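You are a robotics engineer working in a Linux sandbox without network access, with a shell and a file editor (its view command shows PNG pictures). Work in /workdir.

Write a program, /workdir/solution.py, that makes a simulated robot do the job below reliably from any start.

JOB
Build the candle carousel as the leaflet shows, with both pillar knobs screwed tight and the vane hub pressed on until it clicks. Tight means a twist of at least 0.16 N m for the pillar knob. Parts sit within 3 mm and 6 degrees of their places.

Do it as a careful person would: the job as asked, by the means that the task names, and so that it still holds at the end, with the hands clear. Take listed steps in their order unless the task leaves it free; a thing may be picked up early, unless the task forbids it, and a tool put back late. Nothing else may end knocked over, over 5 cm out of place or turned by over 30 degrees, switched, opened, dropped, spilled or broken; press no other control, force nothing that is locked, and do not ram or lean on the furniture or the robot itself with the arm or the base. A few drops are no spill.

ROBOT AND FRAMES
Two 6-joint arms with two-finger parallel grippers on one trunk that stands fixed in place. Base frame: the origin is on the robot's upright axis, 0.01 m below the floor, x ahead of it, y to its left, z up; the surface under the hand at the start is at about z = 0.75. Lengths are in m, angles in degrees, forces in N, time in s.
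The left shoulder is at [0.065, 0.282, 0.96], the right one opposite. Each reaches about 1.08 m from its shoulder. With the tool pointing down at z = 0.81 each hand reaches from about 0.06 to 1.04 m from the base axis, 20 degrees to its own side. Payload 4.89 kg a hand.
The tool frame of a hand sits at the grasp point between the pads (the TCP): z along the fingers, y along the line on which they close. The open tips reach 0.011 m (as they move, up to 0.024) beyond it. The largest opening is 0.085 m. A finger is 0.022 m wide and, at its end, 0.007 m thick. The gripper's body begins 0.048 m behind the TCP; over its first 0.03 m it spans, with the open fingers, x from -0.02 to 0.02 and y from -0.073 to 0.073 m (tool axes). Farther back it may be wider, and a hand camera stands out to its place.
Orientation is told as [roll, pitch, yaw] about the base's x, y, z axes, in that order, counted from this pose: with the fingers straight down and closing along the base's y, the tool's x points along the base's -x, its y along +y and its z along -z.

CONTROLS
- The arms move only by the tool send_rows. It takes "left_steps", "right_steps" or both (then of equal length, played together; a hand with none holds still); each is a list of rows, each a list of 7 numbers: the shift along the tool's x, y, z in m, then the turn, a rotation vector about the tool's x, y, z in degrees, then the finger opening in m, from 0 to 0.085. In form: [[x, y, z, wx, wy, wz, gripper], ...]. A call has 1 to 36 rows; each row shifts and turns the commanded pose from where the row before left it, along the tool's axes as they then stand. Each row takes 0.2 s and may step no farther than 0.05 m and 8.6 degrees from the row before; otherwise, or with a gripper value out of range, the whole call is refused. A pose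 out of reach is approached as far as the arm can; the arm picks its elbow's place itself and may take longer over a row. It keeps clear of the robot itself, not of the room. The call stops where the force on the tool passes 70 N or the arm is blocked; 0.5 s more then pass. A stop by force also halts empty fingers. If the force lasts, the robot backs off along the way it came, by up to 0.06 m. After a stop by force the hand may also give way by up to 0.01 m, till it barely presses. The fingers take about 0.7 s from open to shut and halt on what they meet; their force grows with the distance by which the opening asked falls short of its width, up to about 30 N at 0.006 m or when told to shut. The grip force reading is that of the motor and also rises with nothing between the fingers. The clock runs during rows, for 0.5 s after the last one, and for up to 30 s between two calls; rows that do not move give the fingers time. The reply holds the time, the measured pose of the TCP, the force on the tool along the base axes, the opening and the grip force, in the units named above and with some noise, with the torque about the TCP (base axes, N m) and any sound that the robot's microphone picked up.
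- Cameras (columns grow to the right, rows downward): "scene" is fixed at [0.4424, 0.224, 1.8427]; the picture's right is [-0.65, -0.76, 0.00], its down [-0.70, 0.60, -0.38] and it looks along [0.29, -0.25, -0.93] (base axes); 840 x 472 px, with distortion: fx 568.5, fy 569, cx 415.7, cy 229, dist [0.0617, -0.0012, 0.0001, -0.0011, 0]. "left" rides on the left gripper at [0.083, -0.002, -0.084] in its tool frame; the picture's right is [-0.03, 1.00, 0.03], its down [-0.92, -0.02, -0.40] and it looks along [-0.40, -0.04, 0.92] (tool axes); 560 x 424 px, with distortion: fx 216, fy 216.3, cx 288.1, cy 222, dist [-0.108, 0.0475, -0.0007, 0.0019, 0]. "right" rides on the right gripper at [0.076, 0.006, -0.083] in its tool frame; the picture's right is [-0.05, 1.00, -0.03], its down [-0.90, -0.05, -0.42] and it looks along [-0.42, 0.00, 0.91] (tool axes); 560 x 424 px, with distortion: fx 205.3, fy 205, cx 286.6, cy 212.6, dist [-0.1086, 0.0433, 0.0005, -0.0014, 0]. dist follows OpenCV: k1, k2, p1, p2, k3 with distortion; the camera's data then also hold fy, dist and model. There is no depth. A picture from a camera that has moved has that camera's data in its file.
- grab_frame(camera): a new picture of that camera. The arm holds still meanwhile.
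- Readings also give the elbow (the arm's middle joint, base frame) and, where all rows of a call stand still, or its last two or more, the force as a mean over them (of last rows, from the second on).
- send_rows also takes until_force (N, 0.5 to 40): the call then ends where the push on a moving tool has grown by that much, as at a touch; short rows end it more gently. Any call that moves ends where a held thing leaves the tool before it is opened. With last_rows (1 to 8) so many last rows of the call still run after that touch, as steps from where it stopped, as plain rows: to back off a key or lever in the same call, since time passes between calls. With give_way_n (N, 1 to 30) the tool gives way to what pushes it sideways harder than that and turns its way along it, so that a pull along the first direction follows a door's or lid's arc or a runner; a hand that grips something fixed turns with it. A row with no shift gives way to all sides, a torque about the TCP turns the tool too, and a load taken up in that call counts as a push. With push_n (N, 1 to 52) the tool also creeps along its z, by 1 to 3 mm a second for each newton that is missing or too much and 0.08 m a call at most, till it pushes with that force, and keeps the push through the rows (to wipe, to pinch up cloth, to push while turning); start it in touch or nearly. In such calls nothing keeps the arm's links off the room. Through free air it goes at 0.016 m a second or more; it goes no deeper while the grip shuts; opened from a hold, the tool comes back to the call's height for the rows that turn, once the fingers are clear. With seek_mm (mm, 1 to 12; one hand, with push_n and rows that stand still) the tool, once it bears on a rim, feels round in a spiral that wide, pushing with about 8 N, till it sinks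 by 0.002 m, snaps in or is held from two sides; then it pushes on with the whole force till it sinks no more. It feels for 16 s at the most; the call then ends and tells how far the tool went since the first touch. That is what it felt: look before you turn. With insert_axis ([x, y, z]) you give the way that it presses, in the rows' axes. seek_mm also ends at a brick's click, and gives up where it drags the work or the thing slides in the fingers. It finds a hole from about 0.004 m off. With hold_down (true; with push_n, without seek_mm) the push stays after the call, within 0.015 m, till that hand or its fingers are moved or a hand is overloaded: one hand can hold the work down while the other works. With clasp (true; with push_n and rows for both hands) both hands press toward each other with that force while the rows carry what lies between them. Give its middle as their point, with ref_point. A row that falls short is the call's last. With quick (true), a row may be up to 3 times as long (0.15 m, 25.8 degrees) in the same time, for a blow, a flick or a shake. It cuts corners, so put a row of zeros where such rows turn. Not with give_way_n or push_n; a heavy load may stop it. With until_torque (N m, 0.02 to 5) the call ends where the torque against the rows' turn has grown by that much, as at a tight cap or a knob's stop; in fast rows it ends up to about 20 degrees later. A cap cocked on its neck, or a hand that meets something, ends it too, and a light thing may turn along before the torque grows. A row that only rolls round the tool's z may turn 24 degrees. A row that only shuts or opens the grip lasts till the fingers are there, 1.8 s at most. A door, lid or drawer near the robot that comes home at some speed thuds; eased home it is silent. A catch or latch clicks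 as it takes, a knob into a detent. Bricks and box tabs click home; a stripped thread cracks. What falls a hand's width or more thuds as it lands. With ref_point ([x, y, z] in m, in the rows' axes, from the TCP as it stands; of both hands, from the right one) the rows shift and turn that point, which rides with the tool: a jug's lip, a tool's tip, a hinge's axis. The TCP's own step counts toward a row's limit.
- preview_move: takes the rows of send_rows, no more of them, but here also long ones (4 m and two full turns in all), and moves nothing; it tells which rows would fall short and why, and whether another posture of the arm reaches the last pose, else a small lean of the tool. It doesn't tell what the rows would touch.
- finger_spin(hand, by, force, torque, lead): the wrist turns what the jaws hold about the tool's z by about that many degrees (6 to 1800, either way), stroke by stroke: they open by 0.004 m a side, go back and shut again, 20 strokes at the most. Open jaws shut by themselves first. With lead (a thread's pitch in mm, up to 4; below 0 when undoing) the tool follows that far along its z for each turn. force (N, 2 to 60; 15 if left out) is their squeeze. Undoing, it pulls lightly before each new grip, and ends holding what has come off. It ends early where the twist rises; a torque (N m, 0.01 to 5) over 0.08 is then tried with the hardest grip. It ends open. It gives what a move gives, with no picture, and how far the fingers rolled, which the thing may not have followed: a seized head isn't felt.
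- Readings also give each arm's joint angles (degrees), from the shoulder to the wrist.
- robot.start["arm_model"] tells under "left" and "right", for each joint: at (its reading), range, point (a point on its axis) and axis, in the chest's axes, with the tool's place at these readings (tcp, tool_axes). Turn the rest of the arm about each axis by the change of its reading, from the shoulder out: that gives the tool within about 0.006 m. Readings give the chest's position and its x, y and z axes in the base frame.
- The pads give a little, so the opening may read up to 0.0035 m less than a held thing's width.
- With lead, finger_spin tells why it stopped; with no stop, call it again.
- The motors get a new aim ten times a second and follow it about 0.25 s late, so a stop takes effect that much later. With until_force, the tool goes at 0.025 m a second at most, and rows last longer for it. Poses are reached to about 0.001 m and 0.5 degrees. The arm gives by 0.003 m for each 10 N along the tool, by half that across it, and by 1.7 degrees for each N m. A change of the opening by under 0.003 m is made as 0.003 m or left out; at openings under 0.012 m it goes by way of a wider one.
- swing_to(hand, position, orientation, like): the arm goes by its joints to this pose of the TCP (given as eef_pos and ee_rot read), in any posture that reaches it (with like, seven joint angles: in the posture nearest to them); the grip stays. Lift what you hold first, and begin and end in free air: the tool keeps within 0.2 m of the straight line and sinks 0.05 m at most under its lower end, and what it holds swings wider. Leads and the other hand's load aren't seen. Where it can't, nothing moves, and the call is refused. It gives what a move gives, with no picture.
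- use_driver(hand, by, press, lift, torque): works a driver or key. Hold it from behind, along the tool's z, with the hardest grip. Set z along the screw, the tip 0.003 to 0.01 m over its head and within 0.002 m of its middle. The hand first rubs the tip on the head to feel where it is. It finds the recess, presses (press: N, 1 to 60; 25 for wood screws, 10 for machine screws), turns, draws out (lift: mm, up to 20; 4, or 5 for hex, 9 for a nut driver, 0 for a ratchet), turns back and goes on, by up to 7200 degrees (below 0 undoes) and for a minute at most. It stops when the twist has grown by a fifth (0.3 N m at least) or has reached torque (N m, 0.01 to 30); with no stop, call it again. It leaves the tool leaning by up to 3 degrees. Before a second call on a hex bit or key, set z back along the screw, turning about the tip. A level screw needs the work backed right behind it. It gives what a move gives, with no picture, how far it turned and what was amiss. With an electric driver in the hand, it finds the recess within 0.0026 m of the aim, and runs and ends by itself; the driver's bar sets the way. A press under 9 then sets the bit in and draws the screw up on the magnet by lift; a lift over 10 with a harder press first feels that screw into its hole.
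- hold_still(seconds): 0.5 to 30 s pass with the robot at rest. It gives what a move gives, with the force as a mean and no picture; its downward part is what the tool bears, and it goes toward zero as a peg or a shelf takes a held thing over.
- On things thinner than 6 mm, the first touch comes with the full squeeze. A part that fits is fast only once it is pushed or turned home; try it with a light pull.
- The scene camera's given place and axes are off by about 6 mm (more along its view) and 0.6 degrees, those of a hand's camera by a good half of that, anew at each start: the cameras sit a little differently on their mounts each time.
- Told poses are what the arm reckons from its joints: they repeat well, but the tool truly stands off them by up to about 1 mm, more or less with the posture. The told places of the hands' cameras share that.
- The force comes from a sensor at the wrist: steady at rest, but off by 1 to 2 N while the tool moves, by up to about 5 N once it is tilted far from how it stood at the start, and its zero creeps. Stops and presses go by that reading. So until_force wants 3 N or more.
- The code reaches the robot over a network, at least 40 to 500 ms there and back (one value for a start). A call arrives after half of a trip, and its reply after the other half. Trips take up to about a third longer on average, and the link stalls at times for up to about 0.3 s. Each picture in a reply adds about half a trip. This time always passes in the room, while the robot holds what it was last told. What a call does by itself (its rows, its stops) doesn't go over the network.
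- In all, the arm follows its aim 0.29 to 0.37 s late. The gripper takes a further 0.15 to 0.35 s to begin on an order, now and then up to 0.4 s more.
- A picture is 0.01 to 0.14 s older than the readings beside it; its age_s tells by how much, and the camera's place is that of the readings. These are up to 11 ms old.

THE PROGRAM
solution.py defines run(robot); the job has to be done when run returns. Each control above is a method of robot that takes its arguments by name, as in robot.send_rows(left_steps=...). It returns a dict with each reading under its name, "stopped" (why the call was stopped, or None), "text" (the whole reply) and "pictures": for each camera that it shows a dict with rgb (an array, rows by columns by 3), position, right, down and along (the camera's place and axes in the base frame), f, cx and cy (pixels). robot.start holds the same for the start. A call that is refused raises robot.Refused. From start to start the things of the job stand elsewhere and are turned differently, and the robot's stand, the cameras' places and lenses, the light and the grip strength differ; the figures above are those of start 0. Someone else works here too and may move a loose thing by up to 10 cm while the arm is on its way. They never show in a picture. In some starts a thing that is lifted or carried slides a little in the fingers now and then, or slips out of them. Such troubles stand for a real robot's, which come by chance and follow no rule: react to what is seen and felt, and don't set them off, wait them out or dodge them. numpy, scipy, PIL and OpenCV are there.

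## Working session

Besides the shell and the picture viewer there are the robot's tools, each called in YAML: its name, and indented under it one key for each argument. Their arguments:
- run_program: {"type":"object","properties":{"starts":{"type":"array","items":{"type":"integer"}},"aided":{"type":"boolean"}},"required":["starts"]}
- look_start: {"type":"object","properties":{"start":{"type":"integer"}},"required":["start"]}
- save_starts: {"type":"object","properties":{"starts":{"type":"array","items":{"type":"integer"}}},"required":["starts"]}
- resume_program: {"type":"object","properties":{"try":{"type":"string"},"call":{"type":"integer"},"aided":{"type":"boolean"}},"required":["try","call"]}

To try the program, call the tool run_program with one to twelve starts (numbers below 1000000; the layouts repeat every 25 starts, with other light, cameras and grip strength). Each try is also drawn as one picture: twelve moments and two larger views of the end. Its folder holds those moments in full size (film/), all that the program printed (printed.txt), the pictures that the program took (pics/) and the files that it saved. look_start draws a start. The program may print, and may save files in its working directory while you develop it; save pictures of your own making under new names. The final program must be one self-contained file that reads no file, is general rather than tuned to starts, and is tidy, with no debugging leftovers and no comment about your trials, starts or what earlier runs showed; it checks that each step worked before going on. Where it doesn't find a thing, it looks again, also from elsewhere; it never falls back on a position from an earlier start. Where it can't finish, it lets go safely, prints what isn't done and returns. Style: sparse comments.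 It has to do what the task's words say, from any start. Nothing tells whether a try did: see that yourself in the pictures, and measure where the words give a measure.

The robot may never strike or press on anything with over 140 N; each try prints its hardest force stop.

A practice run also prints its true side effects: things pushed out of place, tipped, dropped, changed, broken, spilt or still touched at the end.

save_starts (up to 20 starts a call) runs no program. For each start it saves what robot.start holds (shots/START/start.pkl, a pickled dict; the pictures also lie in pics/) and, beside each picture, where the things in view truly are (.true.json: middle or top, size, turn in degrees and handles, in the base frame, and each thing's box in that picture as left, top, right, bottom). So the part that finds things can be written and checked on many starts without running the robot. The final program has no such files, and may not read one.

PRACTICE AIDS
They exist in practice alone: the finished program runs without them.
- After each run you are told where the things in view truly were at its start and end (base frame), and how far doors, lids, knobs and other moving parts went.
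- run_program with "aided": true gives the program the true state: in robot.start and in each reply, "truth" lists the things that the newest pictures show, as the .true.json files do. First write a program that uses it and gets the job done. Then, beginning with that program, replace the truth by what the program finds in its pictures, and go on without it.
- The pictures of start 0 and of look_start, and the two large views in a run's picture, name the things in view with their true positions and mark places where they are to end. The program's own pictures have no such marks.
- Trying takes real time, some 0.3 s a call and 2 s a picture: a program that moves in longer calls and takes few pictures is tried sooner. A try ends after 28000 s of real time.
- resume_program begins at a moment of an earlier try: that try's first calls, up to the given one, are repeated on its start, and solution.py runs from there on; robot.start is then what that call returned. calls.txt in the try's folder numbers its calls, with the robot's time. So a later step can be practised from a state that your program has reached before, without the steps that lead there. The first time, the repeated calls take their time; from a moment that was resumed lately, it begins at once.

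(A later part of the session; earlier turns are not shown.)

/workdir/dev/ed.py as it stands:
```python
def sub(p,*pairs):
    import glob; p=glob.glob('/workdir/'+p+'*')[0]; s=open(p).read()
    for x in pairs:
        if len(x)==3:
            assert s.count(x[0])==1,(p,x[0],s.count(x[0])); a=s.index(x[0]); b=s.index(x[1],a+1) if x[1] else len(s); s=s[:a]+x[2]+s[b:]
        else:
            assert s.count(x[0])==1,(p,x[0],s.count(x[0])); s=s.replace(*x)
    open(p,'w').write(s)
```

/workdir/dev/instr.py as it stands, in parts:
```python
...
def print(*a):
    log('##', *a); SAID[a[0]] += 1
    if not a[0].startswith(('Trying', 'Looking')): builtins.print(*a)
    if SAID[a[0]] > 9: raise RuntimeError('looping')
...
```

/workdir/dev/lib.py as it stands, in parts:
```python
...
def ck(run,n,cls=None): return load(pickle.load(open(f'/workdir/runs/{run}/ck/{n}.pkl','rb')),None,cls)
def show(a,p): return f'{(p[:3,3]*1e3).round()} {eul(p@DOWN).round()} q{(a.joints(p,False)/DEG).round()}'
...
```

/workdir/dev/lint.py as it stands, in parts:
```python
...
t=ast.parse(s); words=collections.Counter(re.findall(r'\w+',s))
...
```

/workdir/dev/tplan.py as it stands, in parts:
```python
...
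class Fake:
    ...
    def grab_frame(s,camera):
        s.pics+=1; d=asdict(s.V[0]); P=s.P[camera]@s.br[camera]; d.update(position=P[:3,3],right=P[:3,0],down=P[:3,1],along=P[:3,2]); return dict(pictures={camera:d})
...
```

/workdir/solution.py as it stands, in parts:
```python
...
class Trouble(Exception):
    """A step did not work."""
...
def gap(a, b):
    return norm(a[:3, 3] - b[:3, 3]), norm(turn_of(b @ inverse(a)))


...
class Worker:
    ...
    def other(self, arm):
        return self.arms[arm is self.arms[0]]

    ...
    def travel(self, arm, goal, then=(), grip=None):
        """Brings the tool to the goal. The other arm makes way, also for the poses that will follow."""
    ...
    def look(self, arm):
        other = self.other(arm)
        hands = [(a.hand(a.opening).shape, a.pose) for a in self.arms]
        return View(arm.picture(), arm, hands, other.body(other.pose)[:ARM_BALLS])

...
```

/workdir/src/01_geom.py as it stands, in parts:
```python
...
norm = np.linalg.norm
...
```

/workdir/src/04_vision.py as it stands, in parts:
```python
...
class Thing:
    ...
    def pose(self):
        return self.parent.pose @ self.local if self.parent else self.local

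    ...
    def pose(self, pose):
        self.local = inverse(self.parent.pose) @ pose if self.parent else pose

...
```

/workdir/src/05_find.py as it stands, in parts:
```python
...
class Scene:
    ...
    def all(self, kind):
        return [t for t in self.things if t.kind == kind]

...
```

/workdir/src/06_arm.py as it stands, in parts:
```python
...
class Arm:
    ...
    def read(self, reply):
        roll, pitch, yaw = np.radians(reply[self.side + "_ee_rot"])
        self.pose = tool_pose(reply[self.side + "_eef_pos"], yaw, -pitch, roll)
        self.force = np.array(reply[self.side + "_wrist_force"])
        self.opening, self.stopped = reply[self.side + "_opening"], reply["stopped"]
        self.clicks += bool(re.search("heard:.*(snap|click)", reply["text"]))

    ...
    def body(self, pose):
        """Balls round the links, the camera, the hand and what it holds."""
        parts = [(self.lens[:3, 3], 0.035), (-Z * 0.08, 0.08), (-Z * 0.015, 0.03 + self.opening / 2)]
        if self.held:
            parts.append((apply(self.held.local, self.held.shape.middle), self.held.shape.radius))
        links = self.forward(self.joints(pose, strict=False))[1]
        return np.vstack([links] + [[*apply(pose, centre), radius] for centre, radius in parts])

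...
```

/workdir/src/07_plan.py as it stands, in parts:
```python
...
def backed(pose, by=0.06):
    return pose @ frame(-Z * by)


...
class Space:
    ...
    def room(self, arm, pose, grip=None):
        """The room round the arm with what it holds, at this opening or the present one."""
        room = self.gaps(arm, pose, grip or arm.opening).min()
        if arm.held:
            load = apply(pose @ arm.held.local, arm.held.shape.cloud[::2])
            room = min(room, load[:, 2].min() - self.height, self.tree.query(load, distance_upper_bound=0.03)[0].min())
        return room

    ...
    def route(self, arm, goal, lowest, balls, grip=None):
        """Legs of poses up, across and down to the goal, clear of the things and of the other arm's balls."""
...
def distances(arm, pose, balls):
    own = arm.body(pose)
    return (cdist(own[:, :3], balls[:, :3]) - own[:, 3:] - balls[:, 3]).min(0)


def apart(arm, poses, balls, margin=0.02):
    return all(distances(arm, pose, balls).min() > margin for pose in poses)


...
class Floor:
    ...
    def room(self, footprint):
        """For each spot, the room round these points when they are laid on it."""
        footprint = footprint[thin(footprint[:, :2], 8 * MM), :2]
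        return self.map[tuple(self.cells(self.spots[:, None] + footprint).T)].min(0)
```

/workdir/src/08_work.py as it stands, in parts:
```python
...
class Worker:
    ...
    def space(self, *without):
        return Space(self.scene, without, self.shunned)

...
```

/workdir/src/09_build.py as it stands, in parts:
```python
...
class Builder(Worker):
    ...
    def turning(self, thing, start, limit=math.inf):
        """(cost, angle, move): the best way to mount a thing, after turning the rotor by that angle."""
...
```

```bash
cd /workdir; grep -h -o -E "confirm vane (True|False).*tilt (7[0-9]|10[0-9]|6[0-9]|1[2-7][0-9])\.[0-9]/[0-9]+" runs/0[3-5]*/log.txt | sed -E 's/confirm vane (True|False).*tilt ([0-9]+)\.[0-9]/\1 \2/' | sort | uniq -c | sort -rn | head -14; sed -n 150,175p src/05_find.py; cat > tmp/t1.py <<'EOF'
exec(open('/workdir/dev/lib.py').read())
B=ck('056_start246',502); t=min([x for x in B.scene.all('knob') if not x.parent],key=lambda x:norm(x.place-(.61,-.118,.75)))
B.shunned=[]
a,o=B.arms; print(show(a,a.aim),show(o,o.aim))
m=B.turning(t,t.pose)[2]; goal=backed(t.pose@m.take); sp=B.space(); balls=o.body(o.aim)
print('goal',m.arm.side,show(a,goal), apart(a,[goal,t.pose@m.take],balls), sp.room(a,a.aim))
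print('dist',distances(a,a.aim,balls).min())
print('other to rest', sp.route(o,o.rest,0,a.body(a.aim)) is not None, 'self to rest', sp.route(a,a.rest,0,balls) is not None, 'with other at rest', sp.route(a,goal,0,o.body(o.rest),m.grasp.wide) is not None)
EOF
python3 tmp/t1.py
```

```text
     21 True 76/77
     16 True 75/77
     10 True 77/77
     10 True 74/77
      9 True 76/62
      8 True 62/62
      6 True 60/62
      3 True 167/167
      3 False 76/62
      2 True 75/62
      2 True 72/77
      2 True 61/62
      2 True 166/167
      1 False 76/77


KIT = {"base": 1, "leaflet": 1, "turntable": 1, "pillar": 2, "rack": 2, "stand": 1, "crossbar": 1,
       "tealight": 4, "hub": 1, "knob": 2, "tree": 2, "snowman": 1, "vane": 6}
PERIOD = {"leaflet": 360, "stand": 180, "rack": 180, "crossbar": 180, "vane": 360}
SWEEPS = {"base": spins(180, 2.5), "turntable": spins(120, 5), "hub": spins(60, 7.5),
          "leaflet": slides(120), "rack": slides(24), "stand": slides(24)}
TOPS = {"base": 22 * MM, "stand": 12 * MM, "rack": 20 * MM}
# The ways to lay a thing down. Each takes more turning over than the one before.
LYING = {"vane": [resting("vane", *way) for way in ((-35.5, 8.5), (-76, -5.5), (-108, -8.5), (167, 0), (130, 0))],
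         "turntable": [resting("turntable", 0, 30)],
         **{kind: [np.eye(4), resting(kind, 0, 90)] for kind in ("tree", "snowman", "pillar", "knob")}}
FALLEN = {"vane": [(roll, 0) for roll in range(0, 360, 30)], "tree": [(0, 84), (0, 99)],
          "snowman": [(0, 86), (0, 97)], "pillar": [(0, 90)], "turntable": [(0, 30), (0, 108)],
          "hub": [(0, 40), (0, 90), (0, 137)], "knob": [(0, 90), (0, 180)], "tealight": [(0, 40), (0, 90)],
          "crossbar": [(90, 0)]}
DROOP = frame(Z * 0.4 * MM, Y * 3 * DEG)
TALL = "turntable", "pillar"
SURE = {"vane": 0.62, "leaflet": 0.6}
COARSE, FINE = (8, 6, 4, 3, 2, 2), (3, 2, 2)
TABLE = (0.42, -0.9), (1.25, 0.85)


class Scene:
    """The table's height and the things on it."""

[793. -10. 962.] [  0. -12. -69.] q[ 23.  54.  38.  91. 102.  92.] [ 581.  -18. 1008.] [  0. -67.   0.] q[ 41.  31. 110. 202. 127.  19.]
goal right [ 613. -118.  827.] [ 0.  0. 15.] q[ 16.  31. 100. 131.  90.   1.] False 0.02010684267805295
dist 0.04280095155573284
other to rest False self to rest True with other at rest True
```

```bash
cd /workdir; python3 - <<'EOF'
import sys; sys.path.insert(0,'dev')
from ed import sub
sub('src/08',('''        balls = other.body(other.aim)
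        legs = apart(arm, [goal, *then], balls) and space.route(arm, goal, lowest, balls, grip)
        if not legs and gap''','''    def look(self''','''        for mover in (other, arm, other, None):
            balls = other.body(other.aim)
            if legs := apart(arm, [goal, *then], balls) and space.route(arm, goal, lowest, balls, grip):
                return self.drive(arm, legs, grip)
            if not mover or gap(other.aim, other.rest)[0] < 0.01:
                break
            waiter = self.other(mover)
            self.drive(mover, self.space(mover.held).route(mover, mover.rest, lowest, waiter.body(waiter.aim)) or [])
        raise Trouble(f"no free way for the {arm.side} arm")

'''))
EOF
cat > tmp/t1.py <<'EOF'
exec(open('/workdir/dev/lib.py').read())
B=ck('056_start246',502); t=min([x for x in B.scene.all('knob') if not x.parent],key=lambda x:norm(x.place-(.61,-.118,.75)))
B.shunned=[]
a,o=B.arms
m=B.turning(t,t.pose)[2]; goal=backed(t.pose@m.take)
def drive(arm,legs,grip=None):
    for l in legs:
        if l: arm.aim=l[-1]
    print('drive',arm.side,len(legs),show(arm,arm.aim))
B.drive=drive; B.travel(a,goal,[t.pose@m.take],m.grasp.wide)
EOF
python3 tmp/t1.py; python3 dev/lint.py; cat src/*.py > solution.py; cp solution.py bak/solution_v2.py; grep -n -i -E "truth|pickle|open\(|imwrite|debug|start[0-9]" solution.py; head -30 solution.py
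```

```text
drive left 0 [ 581.  -18. 1008.] [  0. -67.   0.] q[ 41.  31. 110. 202. 127.  19.]
drive right 3 [ 550. -450. 1050.] [ 0. -0.  0.] q[-19.  -1. 105. 104.  90. -19.]
drive left 3 [ 550.  450. 1050.] [ 0. -0.  0.] q[-19.  -1. 105. 104.  90. -19.]
drive right 3 [ 613. -118.  827.] [ 0.  0. 15.] q[ 16.  31. 100. 131.  90.   1.]
unused def run
2180 lines
"""Builds the candle carousel with two arms.

The parts are found by fitting their shapes to edges in the hand cameras'
pictures. Each is measured again in the fingers, set in place by touch, and
checked by sight before the next step of the leaflet begins.
"""
import collections
import contextlib
import functools
import heapq
import itertools
import math
import random
import re

import cv2
import numpy as np
from scipy.spatial import ConvexHull, cKDTree
from scipy.spatial.distance import cdist
from scipy.spatial.transform import Rotation

cv2.setNumThreads(1)

MM = 0.001
DEG = math.pi / 180
X, Y, Z = np.eye(3)
norm = np.linalg.norm


class Trouble(Exception):
```

```bash
cd /workdir; cat src/*.py | cmp - solution.py && echo clean; ls runs | tail -3
```

```text
clean
056_start248
056_start249
056_start250
```

run_program:
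  starts: [301,303,305,308,312,317]

```text
start 301: the program ran to its end; ended at 1967 s after 931 calls; force stops 0; side effects: none; picture: runs/057_start301/film.png
truly, at the start (base frame, m): carousel base middle [0.923, -0.109, 0.816], turned 94.0 degrees; turntable middle [0.967, -0.541, 0.829], turned -46.0 degrees; snowman middle [0.969, -0.285, 0.768], turned -66.0 degrees; fir tree middle [0.648, -0.119, 0.768], turned 30.0 degrees; fir tree middle [0.927, -0.287, 0.768], turned -176.0 degrees; pillar middle [0.916, -0.383, 0.806], turned -89.0 degrees; pillar middle [0.91, -0.429, 0.806], turned 34.0 degrees; crossbar middle [0.732, -0.08, 0.744], turned 86.0 degrees; vane middle [0.7, 0.304, 0.744], turned 56.0 degrees; vane middle [0.624, 0.091, 0.744], turned 80.0 degrees; vane middle [0.72, 0.112, 0.744], turned 82.0 degrees; vane middle [0.818, 0.317, 0.744], turned 28.0 degrees; vane middle [0.817, 0.111, 0.76], turned -18.0 degrees; vane middle [0.795, 0.042, 0.76], turned -18.0 degrees; cream tealight middle [0.691, -0.551, 0.746], turned -20.0 degrees; cream tealight middle [0.681, -0.375, 0.746], turned -118.0 degrees
truly, at the end (base frame, m): carousel base middle [0.864, -0.137, 0.816], turned 108.0 degrees; turntable middle [0.865, -0.138, 0.839], turned -96.0 degrees; snowman middle [0.839, -0.135, 0.82], turned -101.0 degrees; fir tree middle [0.876, -0.162, 0.82], turned 129.0 degrees; fir tree middle [0.881, -0.116, 0.82], turned 42.0 degrees; pillar middle [0.842, -0.067, 0.816], turned -20.0 degrees; pillar middle [0.888, -0.207, 0.816], turned 127.0 degrees; crossbar middle [0.865, -0.138, 0.878], turned 108.0 degrees; vane middle [0.899, -0.196, 0.919], turned -61.0 degrees; vane middle [0.799, -0.137,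 0.92], turned 179.0 degrees; vane middle [0.832, -0.195, 0.92], turned -121.0 degrees; vane middle [0.833, -0.08, 0.92], turned 119.0 degrees; vane middle [0.9, -0.08, 0.919], turned 59.0 degrees; vane middle [0.933, -0.138, 0.919], turned -1.0 degrees; cream tealight middle [0.899, -0.07, 0.768], turned 43.0 degrees; cream tealight middle [0.83, -0.205, 0.768], turned -58.0 degrees
Trying again: something has been moved.
Looking for the tealight.
Trying again: the knob did not come tight.
Looking for the knob.
Looking for the vane.
The carousel is built.

start 303: the program ran to its end; ended at 449 s after 269 calls; force stops 0; side effects: none; picture: runs/057_start303/film.png
truly, at the start (base frame, m): carousel base middle [0.868, 0.055, 0.813], turned -99.0 degrees; turntable middle [0.995, -0.383, 0.814], turned -154.0 degrees; snowman middle [0.849, -0.38, 0.765], turned -89.0 degrees; fir tree middle [0.779, -0.145, 0.765], turned 62.0 degrees; fir tree middle [0.881, -0.258, 0.765], turned 108.0 degrees; pillar middle [0.943, -0.132, 0.803], turned -75.0 degrees; pillar middle [0.941, -0.181, 0.803], turned -157.0 degrees; crossbar middle [0.704, -0.022, 0.741], turned -78.0 degrees; vane middle [0.692, 0.318, 0.757], turned -7.0 degrees; vane middle [0.684, 0.246, 0.757], turned -7.0 degrees; vane middle [0.676, 0.175, 0.757], turned -7.0 degrees; vane middle [0.897, 0.376, 0.741], turned -103.0 degrees; vane middle [0.983, 0.239, 0.741], turned -122.0 degrees; vane middle [0.681, 0.421, 0.741], turned -160.0 degrees; cream tealight middle [0.661, 0.093, 0.743], turned -98.0 degrees; cream tealight middle [0.695, -0.174, 0.743], turned -73.0 degrees
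truly, at the end (base frame, m): carousel base middle [0.801, 0.002, 0.813], turned -76.0 degrees; turntable middle [0.887, -0.382, 0.729], turned -153.0 degrees; snowman middle [0.849, -0.38, 0.765], turned -89.0 degrees; fir tree middle [0.779, -0.145, 0.765], turned 62.0 degrees; fir tree middle [0.881, -0.258, 0.765], turned 108.0 degrees; pillar middle [0.943, -0.132, 0.803], turned -75.0 degrees; pillar middle [0.941, -0.181, 0.803], turned -157.0 degrees; crossbar middle [0.711, -0.108, 0.741], turned -60.0 degrees; vane middle [0.692, 0.318, 0.757], turned -7.0 degrees; vane middle [0.684, 0.246, 0.757], turned -7.0 degrees; vane middle [0.676, 0.175, 0.757], turned -7.0 degrees; vane middle [0.897, 0.376, 0.741], turned -103.0 degrees; vane middle [0.983, 0.239, 0.741], turned -122.0 degrees; vane middle [0.681, 0.421, 0.741], turned -160.0 degrees; cream tealight middle [0.762, -0.063, 0.765], turned -129.0 degrees; cream tealight middle [0.84, 0.067, 0.765], turned -73.0 degrees
Trying again: something has been moved.
Looking for the turntable.
Stopped, as a turntable is nowhere to be seen. Not done: turntable, tree, snowman, pillar, crossbar, knob, hub, vane.

start 305: the program ran to its end; ended at 1799 s after 861 calls; force stops 0; side effects: none; picture: runs/057_start305/film.png
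truly, at the start (base frame, m): carousel base middle [0.82, 0.018, 0.813], turned -87.0 degrees; turntable middle [0.873, -0.384, 0.814], turned 23.0 degrees; snowman middle [0.962, 0.022, 0.765], turned -172.0 degrees; fir tree middle [0.982, -0.08, 0.765], turned 160.0 degrees; fir tree middle [0.686, -0.364, 0.765], turned 82.0 degrees; pillar middle [0.963, -0.161, 0.803], turned 129.0 degrees; pillar middle [0.926, -0.224, 0.803], turned -69.0 degrees; crossbar middle [0.644, 0.063, 0.741], turned 97.0 degrees; vane middle [0.717, 0.411, 0.741], turned 81.0 degrees; vane middle [0.619, 0.385, 0.744], turned -161.0 degrees; vane middle [0.598, 0.217, 0.741], turned 85.0 degrees; vane middle [0.996, 0.401, 0.741], turned -81.0 degrees; vane middle [0.849, 0.278, 0.757], turned 14.0 degrees; vane middle [0.866, 0.208, 0.757], turned 14.0 degrees; cream tealight middle [0.717, -0.271, 0.743], turned 46.0 degrees; cream tealight middle [0.807, -0.254, 0.743], turned 180.0 degrees
truly, at the end (base frame, m): carousel base middle [0.79, 0.01, 0.813], turned -51.0 degrees; turntable middle [0.79, 0.01, 0.836], turned 96.0 degrees; snowman middle [0.816, 0.013, 0.817], turned 58.0 degrees; fir tree middle [0.774, 0.032, 0.817], turned -59.0 degrees; fir tree middle [0.779, -0.014, 0.817], turned 148.0 degrees; pillar middle [0.838, -0.047, 0.813], turned -162.0 degrees; pillar middle [0.744, 0.067, 0.813], turned -43.0 degrees; crossbar middle [0.791, 0.01, 0.875], turned 129.0 degrees; vane middle [0.739, 0.053, 0.916], turned 140.0 degrees; vane middle [0.841, -0.032, 0.917], turned -40.0 degrees; vane middle [0.853, 0.034, 0.917], turned 20.0 degrees; vane middle [0.802, 0.076, 0.916], turned 80.0 degrees; vane middle [0.728, -0.013, 0.917], turned -160.0 degrees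; vane middle [0.779, -0.055, 0.917], turned -100.0 degrees; cream tealight middle [0.798, 0.085, 0.765], turned 132.0 degrees; cream tealight middle [0.715, 0.018, 0.765], turned -171.0 degrees
The carousel is built.

start 308: the program ran to its end; ended at 1636 s after 838 calls; force stops 0; side effects: none; picture: runs/057_start308/film.png
truly, at the start (base frame, m): carousel base middle [0.845, 0.046, 0.826], turned 2.0 degrees; turntable middle [0.986, -0.173, 0.827], turned 91.0 degrees; snowman middle [0.684, 0.057, 0.778], turned 27.0 degrees; fir tree middle [0.833, -0.145, 0.778], turned -146.0 degrees; fir tree middle [0.681, -0.217, 0.778], turned -127.0 degrees; pillar middle [1.053, -0.048, 0.816], turned 169.0 degrees; pillar middle [1.081, -0.112, 0.816], turned -180.0 degrees; crossbar middle [0.646, -0.028, 0.754], turned -66.0 degrees; vane middle [0.578, 0.285, 0.755], turned -87.0 degrees; vane middle [0.688, 0.469, 0.755], turned 154.0 degrees; vane middle [0.693, 0.184, 0.77], turned 16.0 degrees; vane middle [0.853, 0.45, 0.755], turned 77.0 degrees; vane middle [0.705, 0.318, 0.755], turned 56.0 degrees; vane middle [0.867, 0.227, 0.77], turned 15.0 degrees; cream tealight middle [0.73, -0.275, 0.756], turned 32.0 degrees; cream tealight middle [0.859, -0.225, 0.756], turned -13.0 degrees
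truly, at the end (base frame, m): carousel base middle [0.788, 0.018, 0.826], turned -48.0 degrees; turntable middle [0.788, 0.019, 0.849], turned 67.0 degrees; snowman middle [0.766, 0.003, 0.83], turned 49.0 degrees; fir tree middle [0.813, 0.009, 0.83], turned 41.0 degrees; fir tree middle [0.785, 0.046, 0.83], turned 164.0 degrees; pillar middle [0.738, 0.073, 0.826], turned 167.0 degrees; pillar middle [0.837, -0.037, 0.826], turned -160.0 degrees; crossbar middle [0.788, 0.018, 0.888], turned -48.0 degrees; vane middle [0.721, 0.023, 0.93], turned 177.0 degrees; vane middle [0.824, 0.076, 0.93], turned 57.0 degrees; vane middle [0.757, 0.079, 0.93], turned 117.0 degrees; vane middle [0.818, -0.039, 0.931], turned -63.0 degrees; vane middle [0.854, 0.016, 0.93], turned -3.0 degrees; vane middle [0.752, -0.036, 0.931], turned -123.0 degrees; cream tealight middle [0.784, -0.057, 0.778], turned 14.0 degrees; cream tealight middle [0.713, 0.022, 0.778], turned -3.0 degrees
Looking for the base.
The carousel is built.

start 312: the program ran to its end; ended at 478 s after 237 calls; force stops 0; side effects: none; picture: runs/057_start312/film.png
truly, at the start (base frame, m): carousel base middle [0.823, -0.115, 0.813], turned -74.0 degrees; turntable middle [0.865, -0.513, 0.814], turned -12.0 degrees; snowman middle [0.756, -0.497, 0.765], turned -62.0 degrees; fir tree middle [1.026, -0.023, 0.765], turned -8.0 degrees; fir tree middle [0.634, -0.508, 0.765], turned -100.0 degrees; pillar middle [0.868, -0.278, 0.803], turned -127.0 degrees; pillar middle [0.868, -0.322, 0.803], turned -38.0 degrees; crossbar middle [0.636, -0.161, 0.741], turned 81.0 degrees; vane middle [0.733, 0.089, 0.742], turned 70.0 degrees; vane middle [0.618, 0.112, 0.746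], turned -87.0 degrees; vane middle [0.817, 0.34, 0.742], turned 177.0 degrees; vane middle [0.98, 0.281, 0.742], turned 130.0 degrees; vane middle [0.867, 0.112, 0.757], turned -17.0 degrees; vane middle [0.845, 0.044, 0.757], turned -17.0 degrees; cream tealight middle [0.647, -0.322, 0.743], turned 70.0 degrees; cream tealight middle [0.741, -0.286, 0.743], turned 121.0 degrees
truly, at the end (base frame, m): carousel base middle [0.823, -0.115, 0.813], turned -74.0 degrees; turntable middle [0.901, -0.633, 0.741], turned -8.0 degrees; snowman middle [0.756, -0.497, 0.765], turned -62.0 degrees; fir tree middle [1.026, -0.023, 0.765], turned -8.0 degrees; fir tree middle [0.634, -0.508, 0.765], turned -100.0 degrees; pillar middle [0.868, -0.278, 0.803], turned -127.0 degrees; pillar middle [0.868, -0.322, 0.803], turned -38.0 degrees; crossbar middle [0.636, -0.161, 0.741], turned 81.0 degrees; vane middle [0.733, 0.089, 0.742], turned 70.0 degrees; vane middle [0.618, 0.112, 0.746], turned -87.0 degrees; vane middle [0.817, 0.34, 0.742], turned 177.0 degrees; vane middle [0.98, 0.281, 0.742], turned 130.0 degrees; vane middle [0.867, 0.112, 0.757], turned -17.0 degrees; vane middle [0.845, 0.044, 0.757], turned -17.0 degrees; cream tealight middle [0.889, -0.152, 0.765], turned 55.0 degrees; cream tealight middle [0.86, -0.049, 0.765], turned 136.0 degrees
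Trying again: something has been moved.
Looking for the turntable.
Stopped, as a turntable is nowhere to be seen. Not done: turntable, tree, snowman, pillar, crossbar, knob, hub, vane.

start 317: the program ran to its end; ended at 1575 s after 772 calls; force stops 0; side effects: none; picture: runs/057_start317/film.png
truly, at the start (base frame, m): carousel base middle [0.87, -0.119, 0.824], turned -109.0 degrees; turntable middle [0.894, -0.583, 0.825], turned 105.0 degrees; snowman middle [0.875, -0.358, 0.776], turned -115.0 degrees; fir tree middle [0.718, -0.314, 0.776], turned -72.0 degrees; fir tree middle [0.757, -0.459, 0.776], turned -17.0 degrees; pillar middle [0.975, -0.349, 0.814], turned -165.0 degrees; pillar middle [0.979, -0.401, 0.814], turned -69.0 degrees; crossbar middle [0.707, -0.188, 0.752], turned 90.0 degrees; vane middle [0.851, 0.298, 0.752], turned -178.0 degrees; vane middle [0.807, 0.153, 0.768], turned -6.0 degrees; vane middle [0.677, 0.141, 0.752], turned 68.0 degrees; vane middle [1.022, 0.276, 0.752], turned 67.0 degrees; vane middle [0.928, 0.093, 0.768], turned -20.0 degrees; vane middle [0.983, 0.03, 0.752], turned 16.0 degrees; cream tealight middle [0.841, -0.444, 0.754], turned -17.0 degrees; cream tealight middle [0.703, -0.582, 0.754], turned -9.0 degrees
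truly, at the end (base frame, m): carousel base middle [0.856, -0.122, 0.824], turned -72.0 degrees; turntable middle [0.856, -0.122, 0.847], turned -138.0 degrees; snowman middle [0.838, -0.102, 0.828], turned -162.0 degrees; fir tree middle [0.848, -0.147, 0.828], turned 46.0 degrees; fir tree middle [0.882, -0.116, 0.828], turned -169.0 degrees; pillar middle [0.88, -0.192, 0.824], turned -102.0 degrees; pillar middle [0.833, -0.051, 0.824], turned -95.0 degrees; crossbar middle [0.857, -0.121, 0.886], turned -72.0 degrees; vane middle [0.792, -0.103, 0.928], turned 163.0 degrees; vane middle [0.871, -0.187, 0.927], turned -77.0 degrees; vane middle [0.905, -0.077, 0.928], turned 43.0 degrees; vane middle [0.841, -0.058, 0.928], turned 103.0 degrees; vane middle [0.807, -0.168, 0.927], turned -137.0 degrees; vane middle [0.919, -0.142, 0.928], turned -17.0 degrees; cream tealight middle [0.822, -0.19, 0.776], turned 46.0 degrees; cream tealight middle [0.924, -0.155, 0.776], turned 9.0 degrees
The carousel is built.
```

View /workdir/runs/057_start303/film.png

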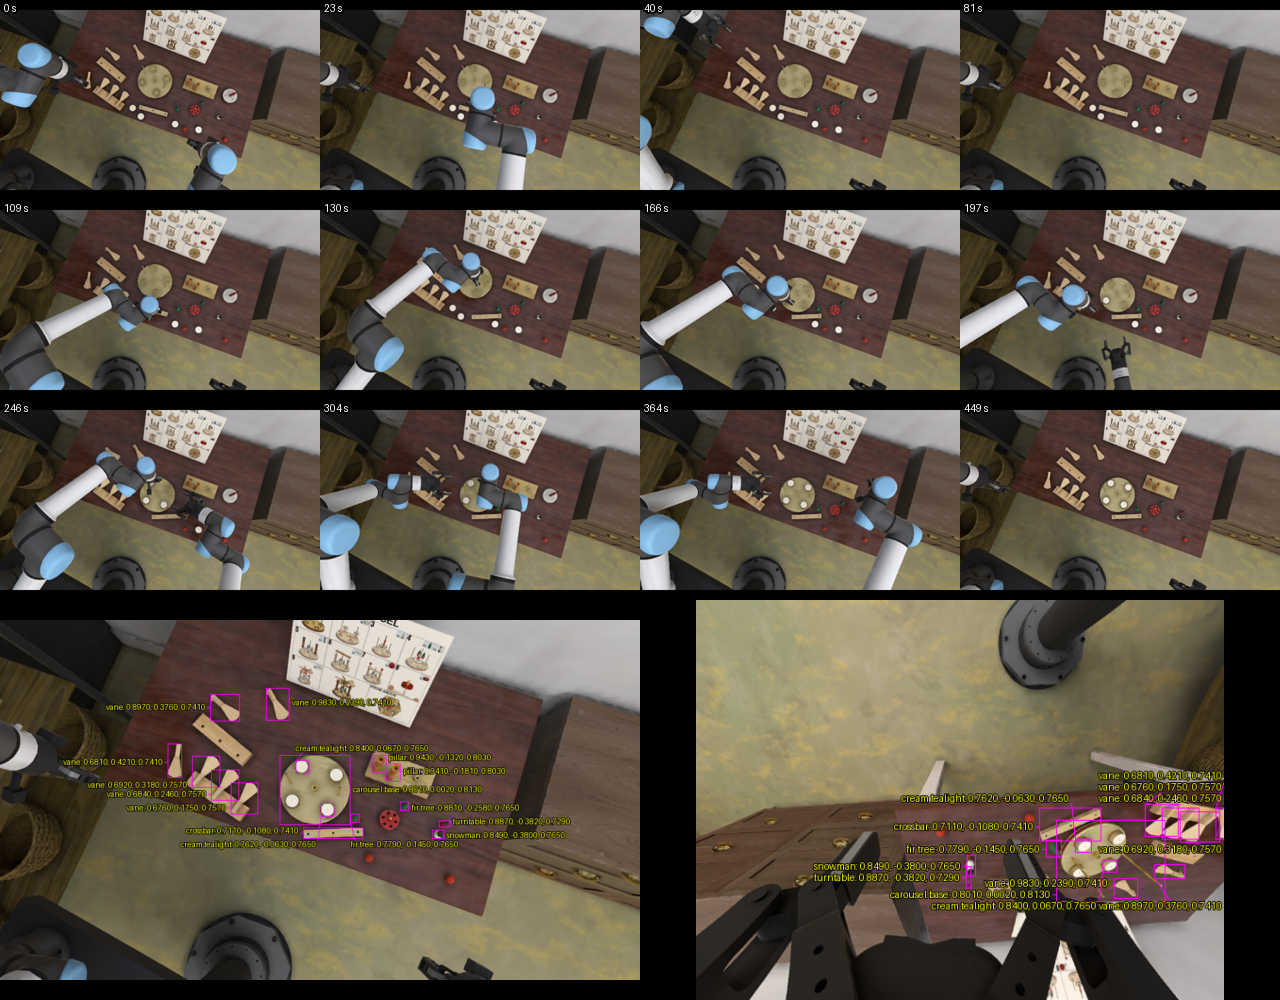

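```bash
cd /workdir; cat dev/pics.py; ls runs/057_start303/pics/*.png | tail -32 | xargs -n1 basename | tr '\n' ' '; echo; ls runs/057_start312/pics/*.png | tail -32 | xargs -n1 basename | tr '\n' ' '; grep -l "Looking for the turntable" runs/*/log.txt runs/*/printed.txt
```

```text
import sys,pickle,cv2,numpy as np
r=sys.argv[1]; ims=[]
for n in sys.argv[2:]:
    if '_' in n: r=n; continue
    pic,side,_=pickle.load(open(f'/workdir/runs/{r}/v/{n}.pkl','rb')); im=cv2.imdecode(pic['rgb'],1)[:,:,::-1].copy(); cv2.putText(im,f'{n} {side}',(2,12),0,.45,(0,255,0)); ims.append(im)
c=min(3,len(ims))
while len(ims)%c: ims.append(ims[0]*0)
cv2.imwrite('/workdir/tmp/a.png',np.vstack([np.hstack(ims[i:i+c]) for i in range(0,len(ims),c)]))
202_left.png 203_right.png 206_right.png 209_right.png 225_right.png 226_left.png 228_right.png 229_left.png 238_right.png 239_left.png 244_right.png 251_right.png 254_right.png 256_right.png 260_right.png 264_right.png 268_right.png 270_right.png 272_right.png 274_right.png 276_right.png 278_right.png 281_right.png 283_right.png 287_left.png 289_left.png 291_left.png 294_left.png 296_left.png 298_left.png 300_left.png 302_left.png 
173_right.png 174_left.png 179_right.png 183_right.png 192_right.png 193_left.png 198_right.png 199_left.png 208_right.png 209_left.png 214_right.png 221_right.png 224_right.png 226_right.png 230_right.png 233_right.png 236_right.png 238_right.png 240_right.png 242_right.png 244_right.png 246_right.png 248_right.png 251_right.png 255_left.png 257_left.png 260_left.png 262_left.png 264_left.png 266_left.png 268_left.png 270_left.png runs/030_start103/log.txt
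runs/030_start107/log.txt
runs/038_start118/log.txt
runs/039_start106/log.txt
runs/039_start118/log.txt
runs/047_start129/log.txt
runs/030_start103/printed.txt
runs/030_start107/printed.txt
runs/057_start303/printed.txt
runs/057_start312/printed.txt
```

```bash
cd /workdir; python3 - <<'EOF'
import cv2,numpy as np
L=[('057_start303',n) for n in (244,251,254)]+[('057_start312',n) for n in (221,224,226)]
I=[cv2.imread(f'runs/{r}/pics/{n}_right.png') for r,n in L]
cv2.imwrite('tmp/a.png',np.vstack([np.hstack(I[:3]),np.hstack(I[3:])]))
EOF
for r in 030_start103 030_start107 038_start118 039_start106 039_start118 047_start129; do echo == $r; grep -B2 -A2 "Looking for the turntable" runs/$r/log.txt | grep -v -e '-- ck' | cut -c1-150 | head -5; done; cat runs/057_start303/calls.txt | sed -n '205,222p' | tr '\n' ';'
```

```text
== 030_start103
232 338s ## Trying again: something has been moved.
232 338s ## Looking for the turntable.
284 434s ## Stopped, as a turntable is nowhere to be seen. Not done: turntable, tree, snowman, pillar, crossbar, knob, hub, vane.
288 446s END cpu35 mem588
== 030_start107
143 287s ## Trying again: something has been moved.
143 287s ## Looking for the turntable.
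174 371s ## Trying again: no free way for the right arm.
174 371s ## Looking for the turntable.
205 455s ## Trying again: no free way for the right arm.
== 038_start118
450 753s ## Trying again: the turntable slipped out of the fingers.
450 753s ## Looking for the turntable.
458 770s found turntable [1110.7 -131.6  733.8] [ 0.   0.  30.2] err[0.7 0.4 0.8] tilt 0.0/0
458 770s PICK turntable right [1110.7 -131.6  733.8] tool [  0.  -65.   15.2] cost 4.4 final
== 039_start106
249 387s ## Trying again: the turntable slipped out of the fingers.
249 387s ## Looking for the turntable.
258 400s found turntable [ 973.  -265.5  748. ] [ -1.2  16.  155.7] err[-1.5  3.9  1.9] tilt 16.1/14
258 400s PICK turntable right [ 973.  -265.5  748. ] tool [ -7.1 -14.4   6.8] cost 0.0 final
== 039_start118
306 505s ## Trying again: something has been moved.
306 505s ## Looking for the turntable.
357 619s found turntable [1275.9   94.   795. ] [-121.9   41.3   96.4] err[-101.6  302.2   32.6] tilt 113.4/9
357 619s ## Stopped, as there is no way to grip the turntable. Not done: turntable, tree, snowman, pillar, crossbar, knob, hub, vane.
== 047_start129
99 186s ## Trying again: the turntable slipped out of the fingers.
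99 186s ## Looking for the turntable.
107 199s found turntable [897.1 -76.9 755.2] [ -4.1  43.8 170.4] err[0.4 0.6 0.1] tilt 44.0/44
107 199s PICK turntable right [897.1 -76.9 755.2] tool [-14.  -42.1  16.7] cost 0.0 final 
205 308.0 s grab_frame;206 308.1 s grab_frame;207 309.9 s send_rows;208 311.4 s send_rows;209 315.1 s send_rows;210 317.0 s send_rows;211 317.1 s grab_frame;212 318.2 s send_rows;213 319.4 s send_rows;214 321.6 s send_rows;215 322.7 s send_rows;216 323.7 s send_rows;217 323.8 s grab_frame;218 324.9 s send_rows;219 328.1 s send_rows;220 328.2 s grab_frame;221 333.4 s send_rows;222 333.5 s grab_frame;
```

View /workdir/tmp/a.png

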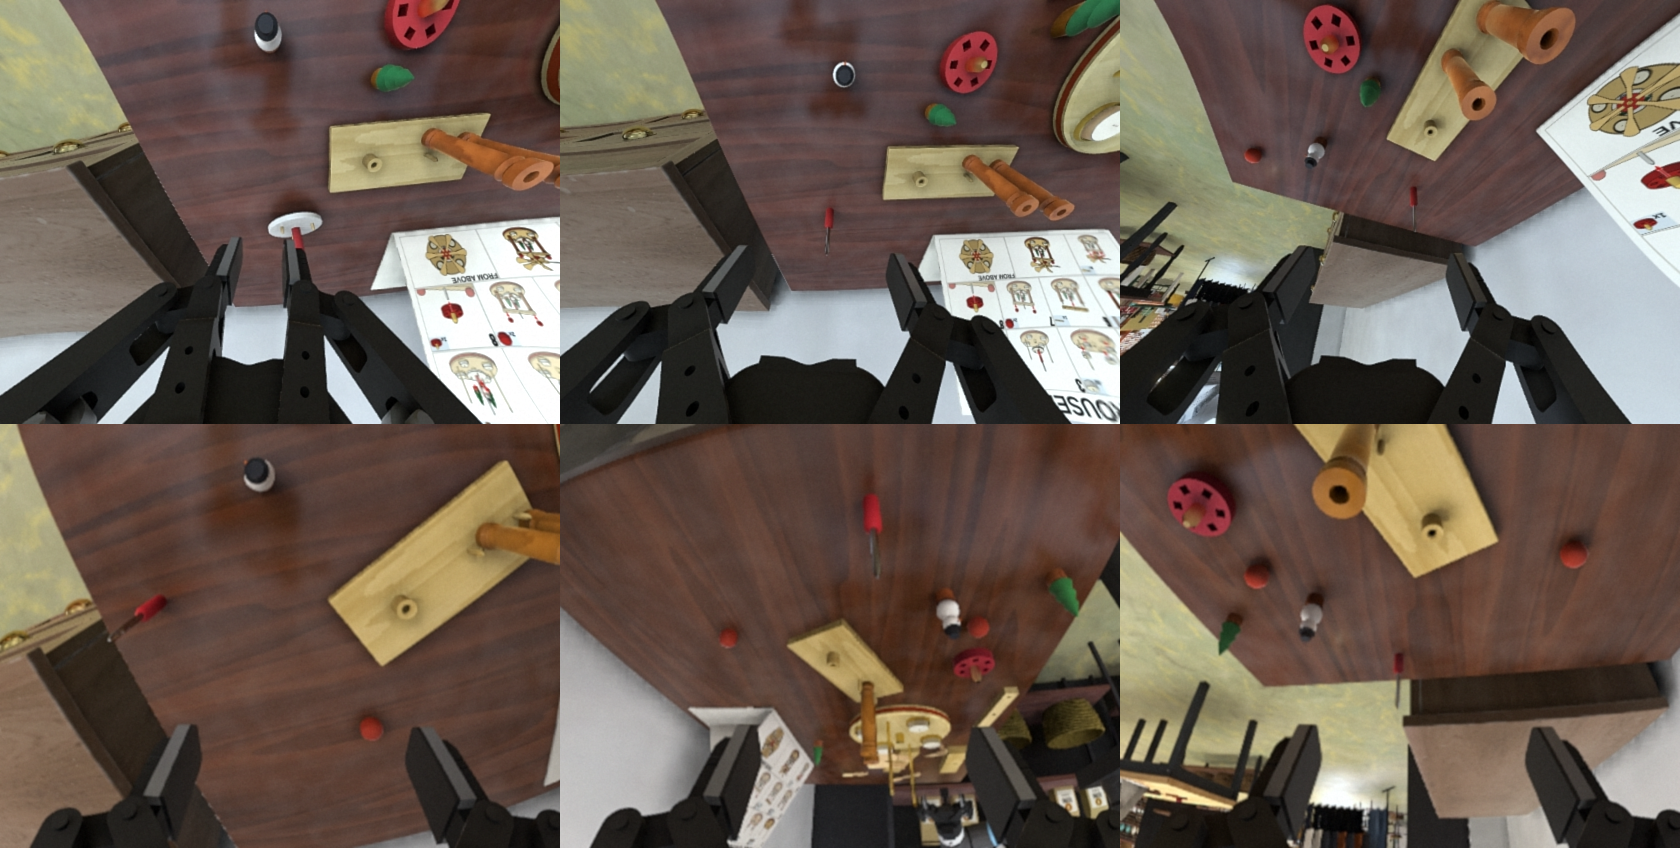

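```bash
cd /workdir; cat > dev/x8.py <<'EOF'


def run(robot):
    for k in range(8):
        r = robot.grab_frame(camera='right'); T = r['truth']; T = T.get('things', T) if isinstance(T, dict) else T
        for x in T:
            if 'turntable' in x['name']: print(k, x if k in (0, 7) else (x['centre'], x['tilt']))
        robot.hold_still(seconds=1 + k)
EOF
cat src/*.py dev/x8.py > solution.py; cat src/04_vision.py
```

```text
# ------------------------------------------------------------------ vision

class Thing:
    """A part. Its pose rides with its parent: the hand or the part that bears it."""

    def __init__(self, kind, pose):
        self.kind, self.shape = kind, SHAPES[kind]
        self.parent, self.local = None, pose
        self.rating, self.strayed = 0.0, np.zeros(3)
        self.lost = self.rejected = False
        self.alarms = self.fumbles = 0
        self.sunk = {"turntable": 30, "pillar": 32, "base": 5, "rack": 2}.get(kind, 18) * MM

    @property
    def pose(self):
        return self.parent.pose @ self.local if self.parent else self.local

    @pose.setter
    def pose(self, pose):
        self.local = inverse(self.parent.pose) @ pose if self.parent else pose

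    def attach(self, parent):
        pose = self.pose
        self.parent = parent
        self.pose = pose

    def rides(self, other):
        return isinstance(self.parent, Thing) and (self.parent is other or self.parent.rides(other))

    @property
    def place(self):
        return self.pose[:3, 3]

    @property
    def middle(self):
        return apply(self.pose, self.shape.middle)


class View:
    """A picture with its camera. `mount.fix` corrects the camera's told pose."""

    MIX = np.float32([[0.30, 0.55, 0.15], [0.9, -0.9, 0.0], [0.3, 0.3, -0.6]])

    def __init__(self, picture, mount, blockers=(), balls=np.zeros((0, 4))):
        self.rgb, self.mount, self.blockers, self.balls = picture["rgb"], mount, list(blockers), balls
        self.told = frame(picture["position"])
        self.told[:3, :3] = np.column_stack([picture[k] for k in ("right", "down", "along")])
        self.focal = np.array([picture["f"], picture.get("fy", picture["f"])])
        self.centre = np.array([picture["cx"], picture["cy"]])
        self.dist = np.array(picture.get("dist", np.zeros(5)), float)
        self.size = np.array(self.rgb.shape[1::-1])
        self.image = cv2.GaussianBlur(np.float32(self.rgb) @ self.MIX.T, (0, 0), 0.5)

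    @property
    def pose(self):
        return self.told @ self.mount.fix

    @property
    def eye(self):
        return self.pose[:3, 3]

    def project(self, points):
        q = apply(inverse(self.pose), points)
        depth = np.maximum(q[..., 2], np.hypot(q[..., 0], q[..., 1]) / 4 + 1e-9)
        x, y = q[..., 0] / depth, q[..., 1] / depth
        k1, k2, p1, p2, k3 = self.dist
        rr = np.minimum(x * x + y * y, 5.0)
        scale = 1 + rr * (k1 + rr * (k2 + rr * k3))
        return np.stack([x * scale + 2 * p1 * x * y + p2 * (rr + 2 * x * x),
                         y * scale + 2 * p2 * x * y + p1 * (rr + 2 * y * y)], -1) * self.focal + self.centre

    def rays(self, pixels):
        flat = (np.reshape(pixels, (-1, 1, 2)) - self.centre) / self.focal
        flat = cv2.undistortPointsIter(flat, np.eye(3), self.dist, None, None, (3, 30, 1e-7))[:, 0]
        return unit(np.column_stack([flat, np.ones(len(flat))]) @ self.pose[:3, :3].T)

    def contains(self, pixels, border=6):
        return ((pixels > border) & (pixels < self.size - border)).all(-1)

    def unblocked(self, points, others=()):
        solids = self.blockers + [(t.shape, t.pose) for t in others]
        return self.contains(self.project(points)) & in_sight(self.eye, points, solids, self.balls)

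    def open_field(self):
        grid = np.stack(np.meshgrid(*(np.arange(3.5, n, 8) for n in self.size)), -1)
        free = self.unblocked(self.eye + 0.3 * self.rays(grid)).reshape(grid.shape[:2])
        return cv2.resize(cv2.erode(np.float32(free), None), tuple(self.size))

    def colours(self, pixels=None):
        """How much these pixels, or all, look like wood, white, red, green and brown."""
        rgb = cv2.blur(self.rgb, (3, 3)) if pixels is None else sample(self.rgb, pixels[None])
        r, g, b = cv2.split((np.float32(rgb) + 2) / np.float32(self.mount.white))
        table = np.float32(self.mount.table / self.mount.white)
        red, yellow = np.log(r / g), np.log(g / b)
        light = ramp(g, table[1] + 0.08, table[1] + 0.20)
        return cv2.merge([
            light * np.maximum(ramp(red + yellow, 0.16, 0.28), 0.8 * np.float32(rgb[..., :2].max(-1) > 248))
            * ramp(red, 0.40, 0.30),
            light * ramp(red + yellow, 0.30, 0.18),
            ramp(red, 0.55, 0.78) * ramp(r, 0.2, 0.3),
            ramp(red, -0.1, -0.3) * ramp(yellow, 0.0, 0.18),
            ramp(red, 0.22, 0.32) * ramp(red, 0.78, 0.62) * ramp(yellow, 0.1, 0.22) * ramp(r / table[0], 1.0, 1.4)])


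def in_sight(eye, points, solids, balls):
    rays, to = unit(points - eye), balls[:, :3] - eye
    along = np.clip(rays @ to.T, 0, norm(points - eye, axis=-1, keepdims=True))
    free = ((to * to).sum(1) - 2 * along * (rays @ to.T) + along ** 2 > balls[:, 3] ** 2).all(-1)
    for shape, pose in solids:
        to = apply(pose, shape.middle) - eye
        near = free & (to @ to - (rays @ to) ** 2 < (shape.radius + 3 * MM) ** 2)
        if near.any():
            back = inverse(pose)
            free[near] = ~shape.hides(apply(back, eye), apply(back, points[near]), 1.2 * MM)
    return free


def ramp(values, zero, one):
    return np.minimum(np.maximum((values - float(zero)) / float(one - zero), 0), 1)


def sample(image, pixels):
    return cv2.remap(image, np.float32(pixels), None, cv2.INTER_LINEAR, borderMode=cv2.BORDER_REPLICATE)


class Outline:
    """The edge points of a thing that one view should show, and the edges found near them."""

    def __init__(self, thing, view, others):
        self.thing, self.view = thing, view
        eye = apply(inverse(thing.pose), view.eye)
        chosen = thing.shape.outline(eye, 1.5 * norm(eye - thing.shape.middle) / view.focal[0])
        others = [t for t in others if t is not thing]
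        chosen = chosen[view.unblocked(apply(thing.pose, thing.shape.points[chosen]), others)]
        self.points, self.tangents = thing.shape.points[chosen], thing.shape.tangents[chosen]

    def pixels(self):
        return self.view.project(apply(self.thing.pose, self.points))

    def search(self, reach):
        pixels = self.pixels()
        along = unit(self.view.project(apply(self.thing.pose, self.points + 0.1 * MM * self.tangents)) - pixels)
        self.normals = along[:, ::-1] * (1, -1)
        steps = np.arange(-reach - 1, reach + 1.01, 0.5)
        line = pixels[:, None] + steps[:, None] * self.normals[:, None]
        colours = sum(sample(self.view.image, line + side * along[:, None]) for side in (-0.7, 0.7)) / 2
        slope = norm(colours[:, 2:] - colours[:, :-2], axis=2)
        before, here, after, steps = slope[:, :-2], slope[:, 1:-1], slope[:, 2:], steps[2:-2]
        peaks = np.where((here >= before) & (here > after), here, 0)
        best = np.arange(len(pixels)), (peaks * np.exp(-(steps / reach) ** 2)).argmax(1)
        bend = np.minimum(before[best] - 2 * here[best] + after[best], -1e-6)
        offset = steps[best[1]] + np.clip(0.25 * (before[best] - after[best]) / bend, -0.25, 0.25)
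        self.found = pixels + offset[:, None] * self.normals
        self.strength = np.clip((peaks[best] - 2.0) / 8.0, 0, 1)
        self.contrast = (colours[:, 3:-1, 0] - colours[:, 1:-3, 0])[best] / 60

    def misses(self):
        return ((self.pixels() - self.found) * self.normals).sum(1)


def solve(pairs, update, sigmas, others=(), reaches=(6, 4, 3, 2, 2), focus=None):
    """Fits the numbers that `update` applies, near zero by `sigmas`, to the edges of (thing, view) pairs."""
    sigmas = np.asarray(sigmas, float)
    x = np.zeros(len(sigmas))
    update(x)
    for reach in reaches:
        outlines = [o for o in (Outline(t, v, others) for t, v in pairs) if len(o.points) > 3]
        if not outlines:
            break
        for outline in outlines:
            outline.search(reach)

        def misses(at):
            update(at * sigmas)
            return np.concatenate([o.misses() for o in outlines])

        miss = misses(x)
        slopes = np.column_stack([(misses(x + 0.01 * e) - miss) / 0.01 for e in np.eye(len(x))])
        strength = np.concatenate([o.strength for o in outlines])
        if focus is not None:
            points = np.vstack([apply(o.thing.pose, o.points) for o in outlines])
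            strength = strength * 2 / (1 + (cdist(points, focus).min(1) / 0.05) ** 2)
        # Bright things look larger than they are, by an amount of each camera's own.
        glare = [np.concatenate([0.4 * o.contrast * (o.view.mount is mount) for o in outlines])
                 for mount in {o.view.mount for o in outlines}]
        slopes, known = np.column_stack([slopes, *glare]), np.pad(x, (0, len(glare)))
        step = np.zeros(len(known))
        for scale in (1.0, 0.5, 0.3, 0.2, 0.2):
            weighted = slopes.T * (strength / (1 + ((miss + slopes @ step) / (scale * reach)) ** 2))
            step = -np.linalg.solve(weighted @ slopes + np.eye(len(known)), weighted @ miss + known)
        x += step[:len(x)]
        update(x * sigmas)
    return x * sigmas


def refine(thing, views, sigmas, others=(), axes=None, **options):
    """Moves a thing onto its edges: by three shifts along `axes` and three turns about them."""
    axes = frame(thing.middle) if axes is None else axes
    local = inverse(axes) @ thing.pose
    free = np.flatnonzero(sigmas)

    def update(x):
        change = np.zeros(6)
        change[free] = x
        thing.pose = axes @ frame(change[:3], change[3:]) @ local

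    solve([(thing, v) for v in views], update, np.array(sigmas)[free], others, **options)
    return agreement(thing, views, others)


def agreement(thing, views, others=()):
    """The share of a thing's visible outline that lies on edges."""
    scores = []
    for view in views:
        outline = Outline(thing, view, others)
        if len(outline.points) > 3:
            slack = 0.7 + 0.3 * MM * view.focal[0] / norm(view.eye - thing.middle)
            outline.search(2)
            scores += list(outline.strength * np.exp(-(outline.misses() / slack) ** 2))
    return sum(scores) / (len(scores) + 5)
```

resume_program:
  try: "057_start303"
  call: 210
  aided: true

```text
start 303: the program ran to its end; ended at 359 s after 16 calls; force stops 0; side effects: none; picture: runs/058_start303/film.png
truly, at the start (base frame, m): carousel base middle [0.868, 0.055, 0.813], turned -99.0 degrees; turntable middle [0.995, -0.383, 0.814], turned -154.0 degrees; snowman middle [0.849, -0.38, 0.765], turned -89.0 degrees; fir tree middle [0.779, -0.145, 0.765], turned 62.0 degrees; fir tree middle [0.881, -0.258, 0.765], turned 108.0 degrees; pillar middle [0.943, -0.132, 0.803], turned -75.0 degrees; pillar middle [0.941, -0.181, 0.803], turned -157.0 degrees; crossbar middle [0.704, -0.022, 0.741], turned -78.0 degrees; vane middle [0.692, 0.318, 0.757], turned -7.0 degrees; vane middle [0.684, 0.246, 0.757], turned -7.0 degrees; vane middle [0.676, 0.175, 0.757], turned -7.0 degrees; vane middle [0.897, 0.376, 0.741], turned -103.0 degrees; vane middle [0.983, 0.239, 0.741], turned -122.0 degrees; vane middle [0.681, 0.421, 0.741], turned -160.0 degrees; cream tealight middle [0.661, 0.093, 0.743], turned -98.0 degrees; cream tealight middle [0.695,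 -0.174, 0.743], turned -73.0 degrees
truly, at the end (base frame, m): carousel base middle [0.801, 0.002, 0.813], turned -76.0 degrees; turntable middle [0.912, -0.385, 0.756], turned -153.0 degrees; snowman middle [0.849, -0.38, 0.765], turned -89.0 degrees; fir tree middle [0.779, -0.145, 0.765], turned 62.0 degrees; fir tree middle [0.881, -0.258, 0.765], turned 108.0 degrees; pillar middle [0.943, -0.132, 0.803], turned -75.0 degrees; pillar middle [0.941, -0.181, 0.803], turned -157.0 degrees; crossbar middle [0.711, -0.108, 0.741], turned -60.0 degrees; vane middle [0.692, 0.318, 0.757], turned -7.0 degrees; vane middle [0.684, 0.246, 0.757], turned -7.0 degrees; vane middle [0.676, 0.175, 0.757], turned -7.0 degrees; vane middle [0.897, 0.376, 0.741], turned -103.0 degrees; vane middle [0.983, 0.239, 0.741], turned -122.0 degrees; vane middle [0.681, 0.421, 0.741], turned -160.0 degrees; cream tealight middle [0.762, -0.063, 0.765], turned -129.0 degrees; cream tealight middle [0.84, 0.067, 0.765], turned -73.0 degrees
0 {'name': 'turntable', 'centre': [1.103, -0.34, 0.8], 'size': [0.084, 0.084, 0.158], 'yaw': -152.0, 'tilt': 29, 'foot_top_z': [0.707, 0.892]}
1 ([1.067, -0.361, 0.762], 0)
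2 ([1.068, -0.389, 0.755], 0)
3 ([1.052, -0.389, 0.755], 0)
4 ([1.032, -0.391, 0.756], 0)
5 ([1.01, -0.378, 0.753], 6)
6 ([0.977, -0.376, 0.756], 0)
7 {'name': 'turntable', 'centre': [0.944, -0.395, 0.756], 'size': [0.084, 0.084, 0.158], 'yaw': -153.0, 'tilt': 0, 'foot_top_z': [0.677, 0.835]}
```

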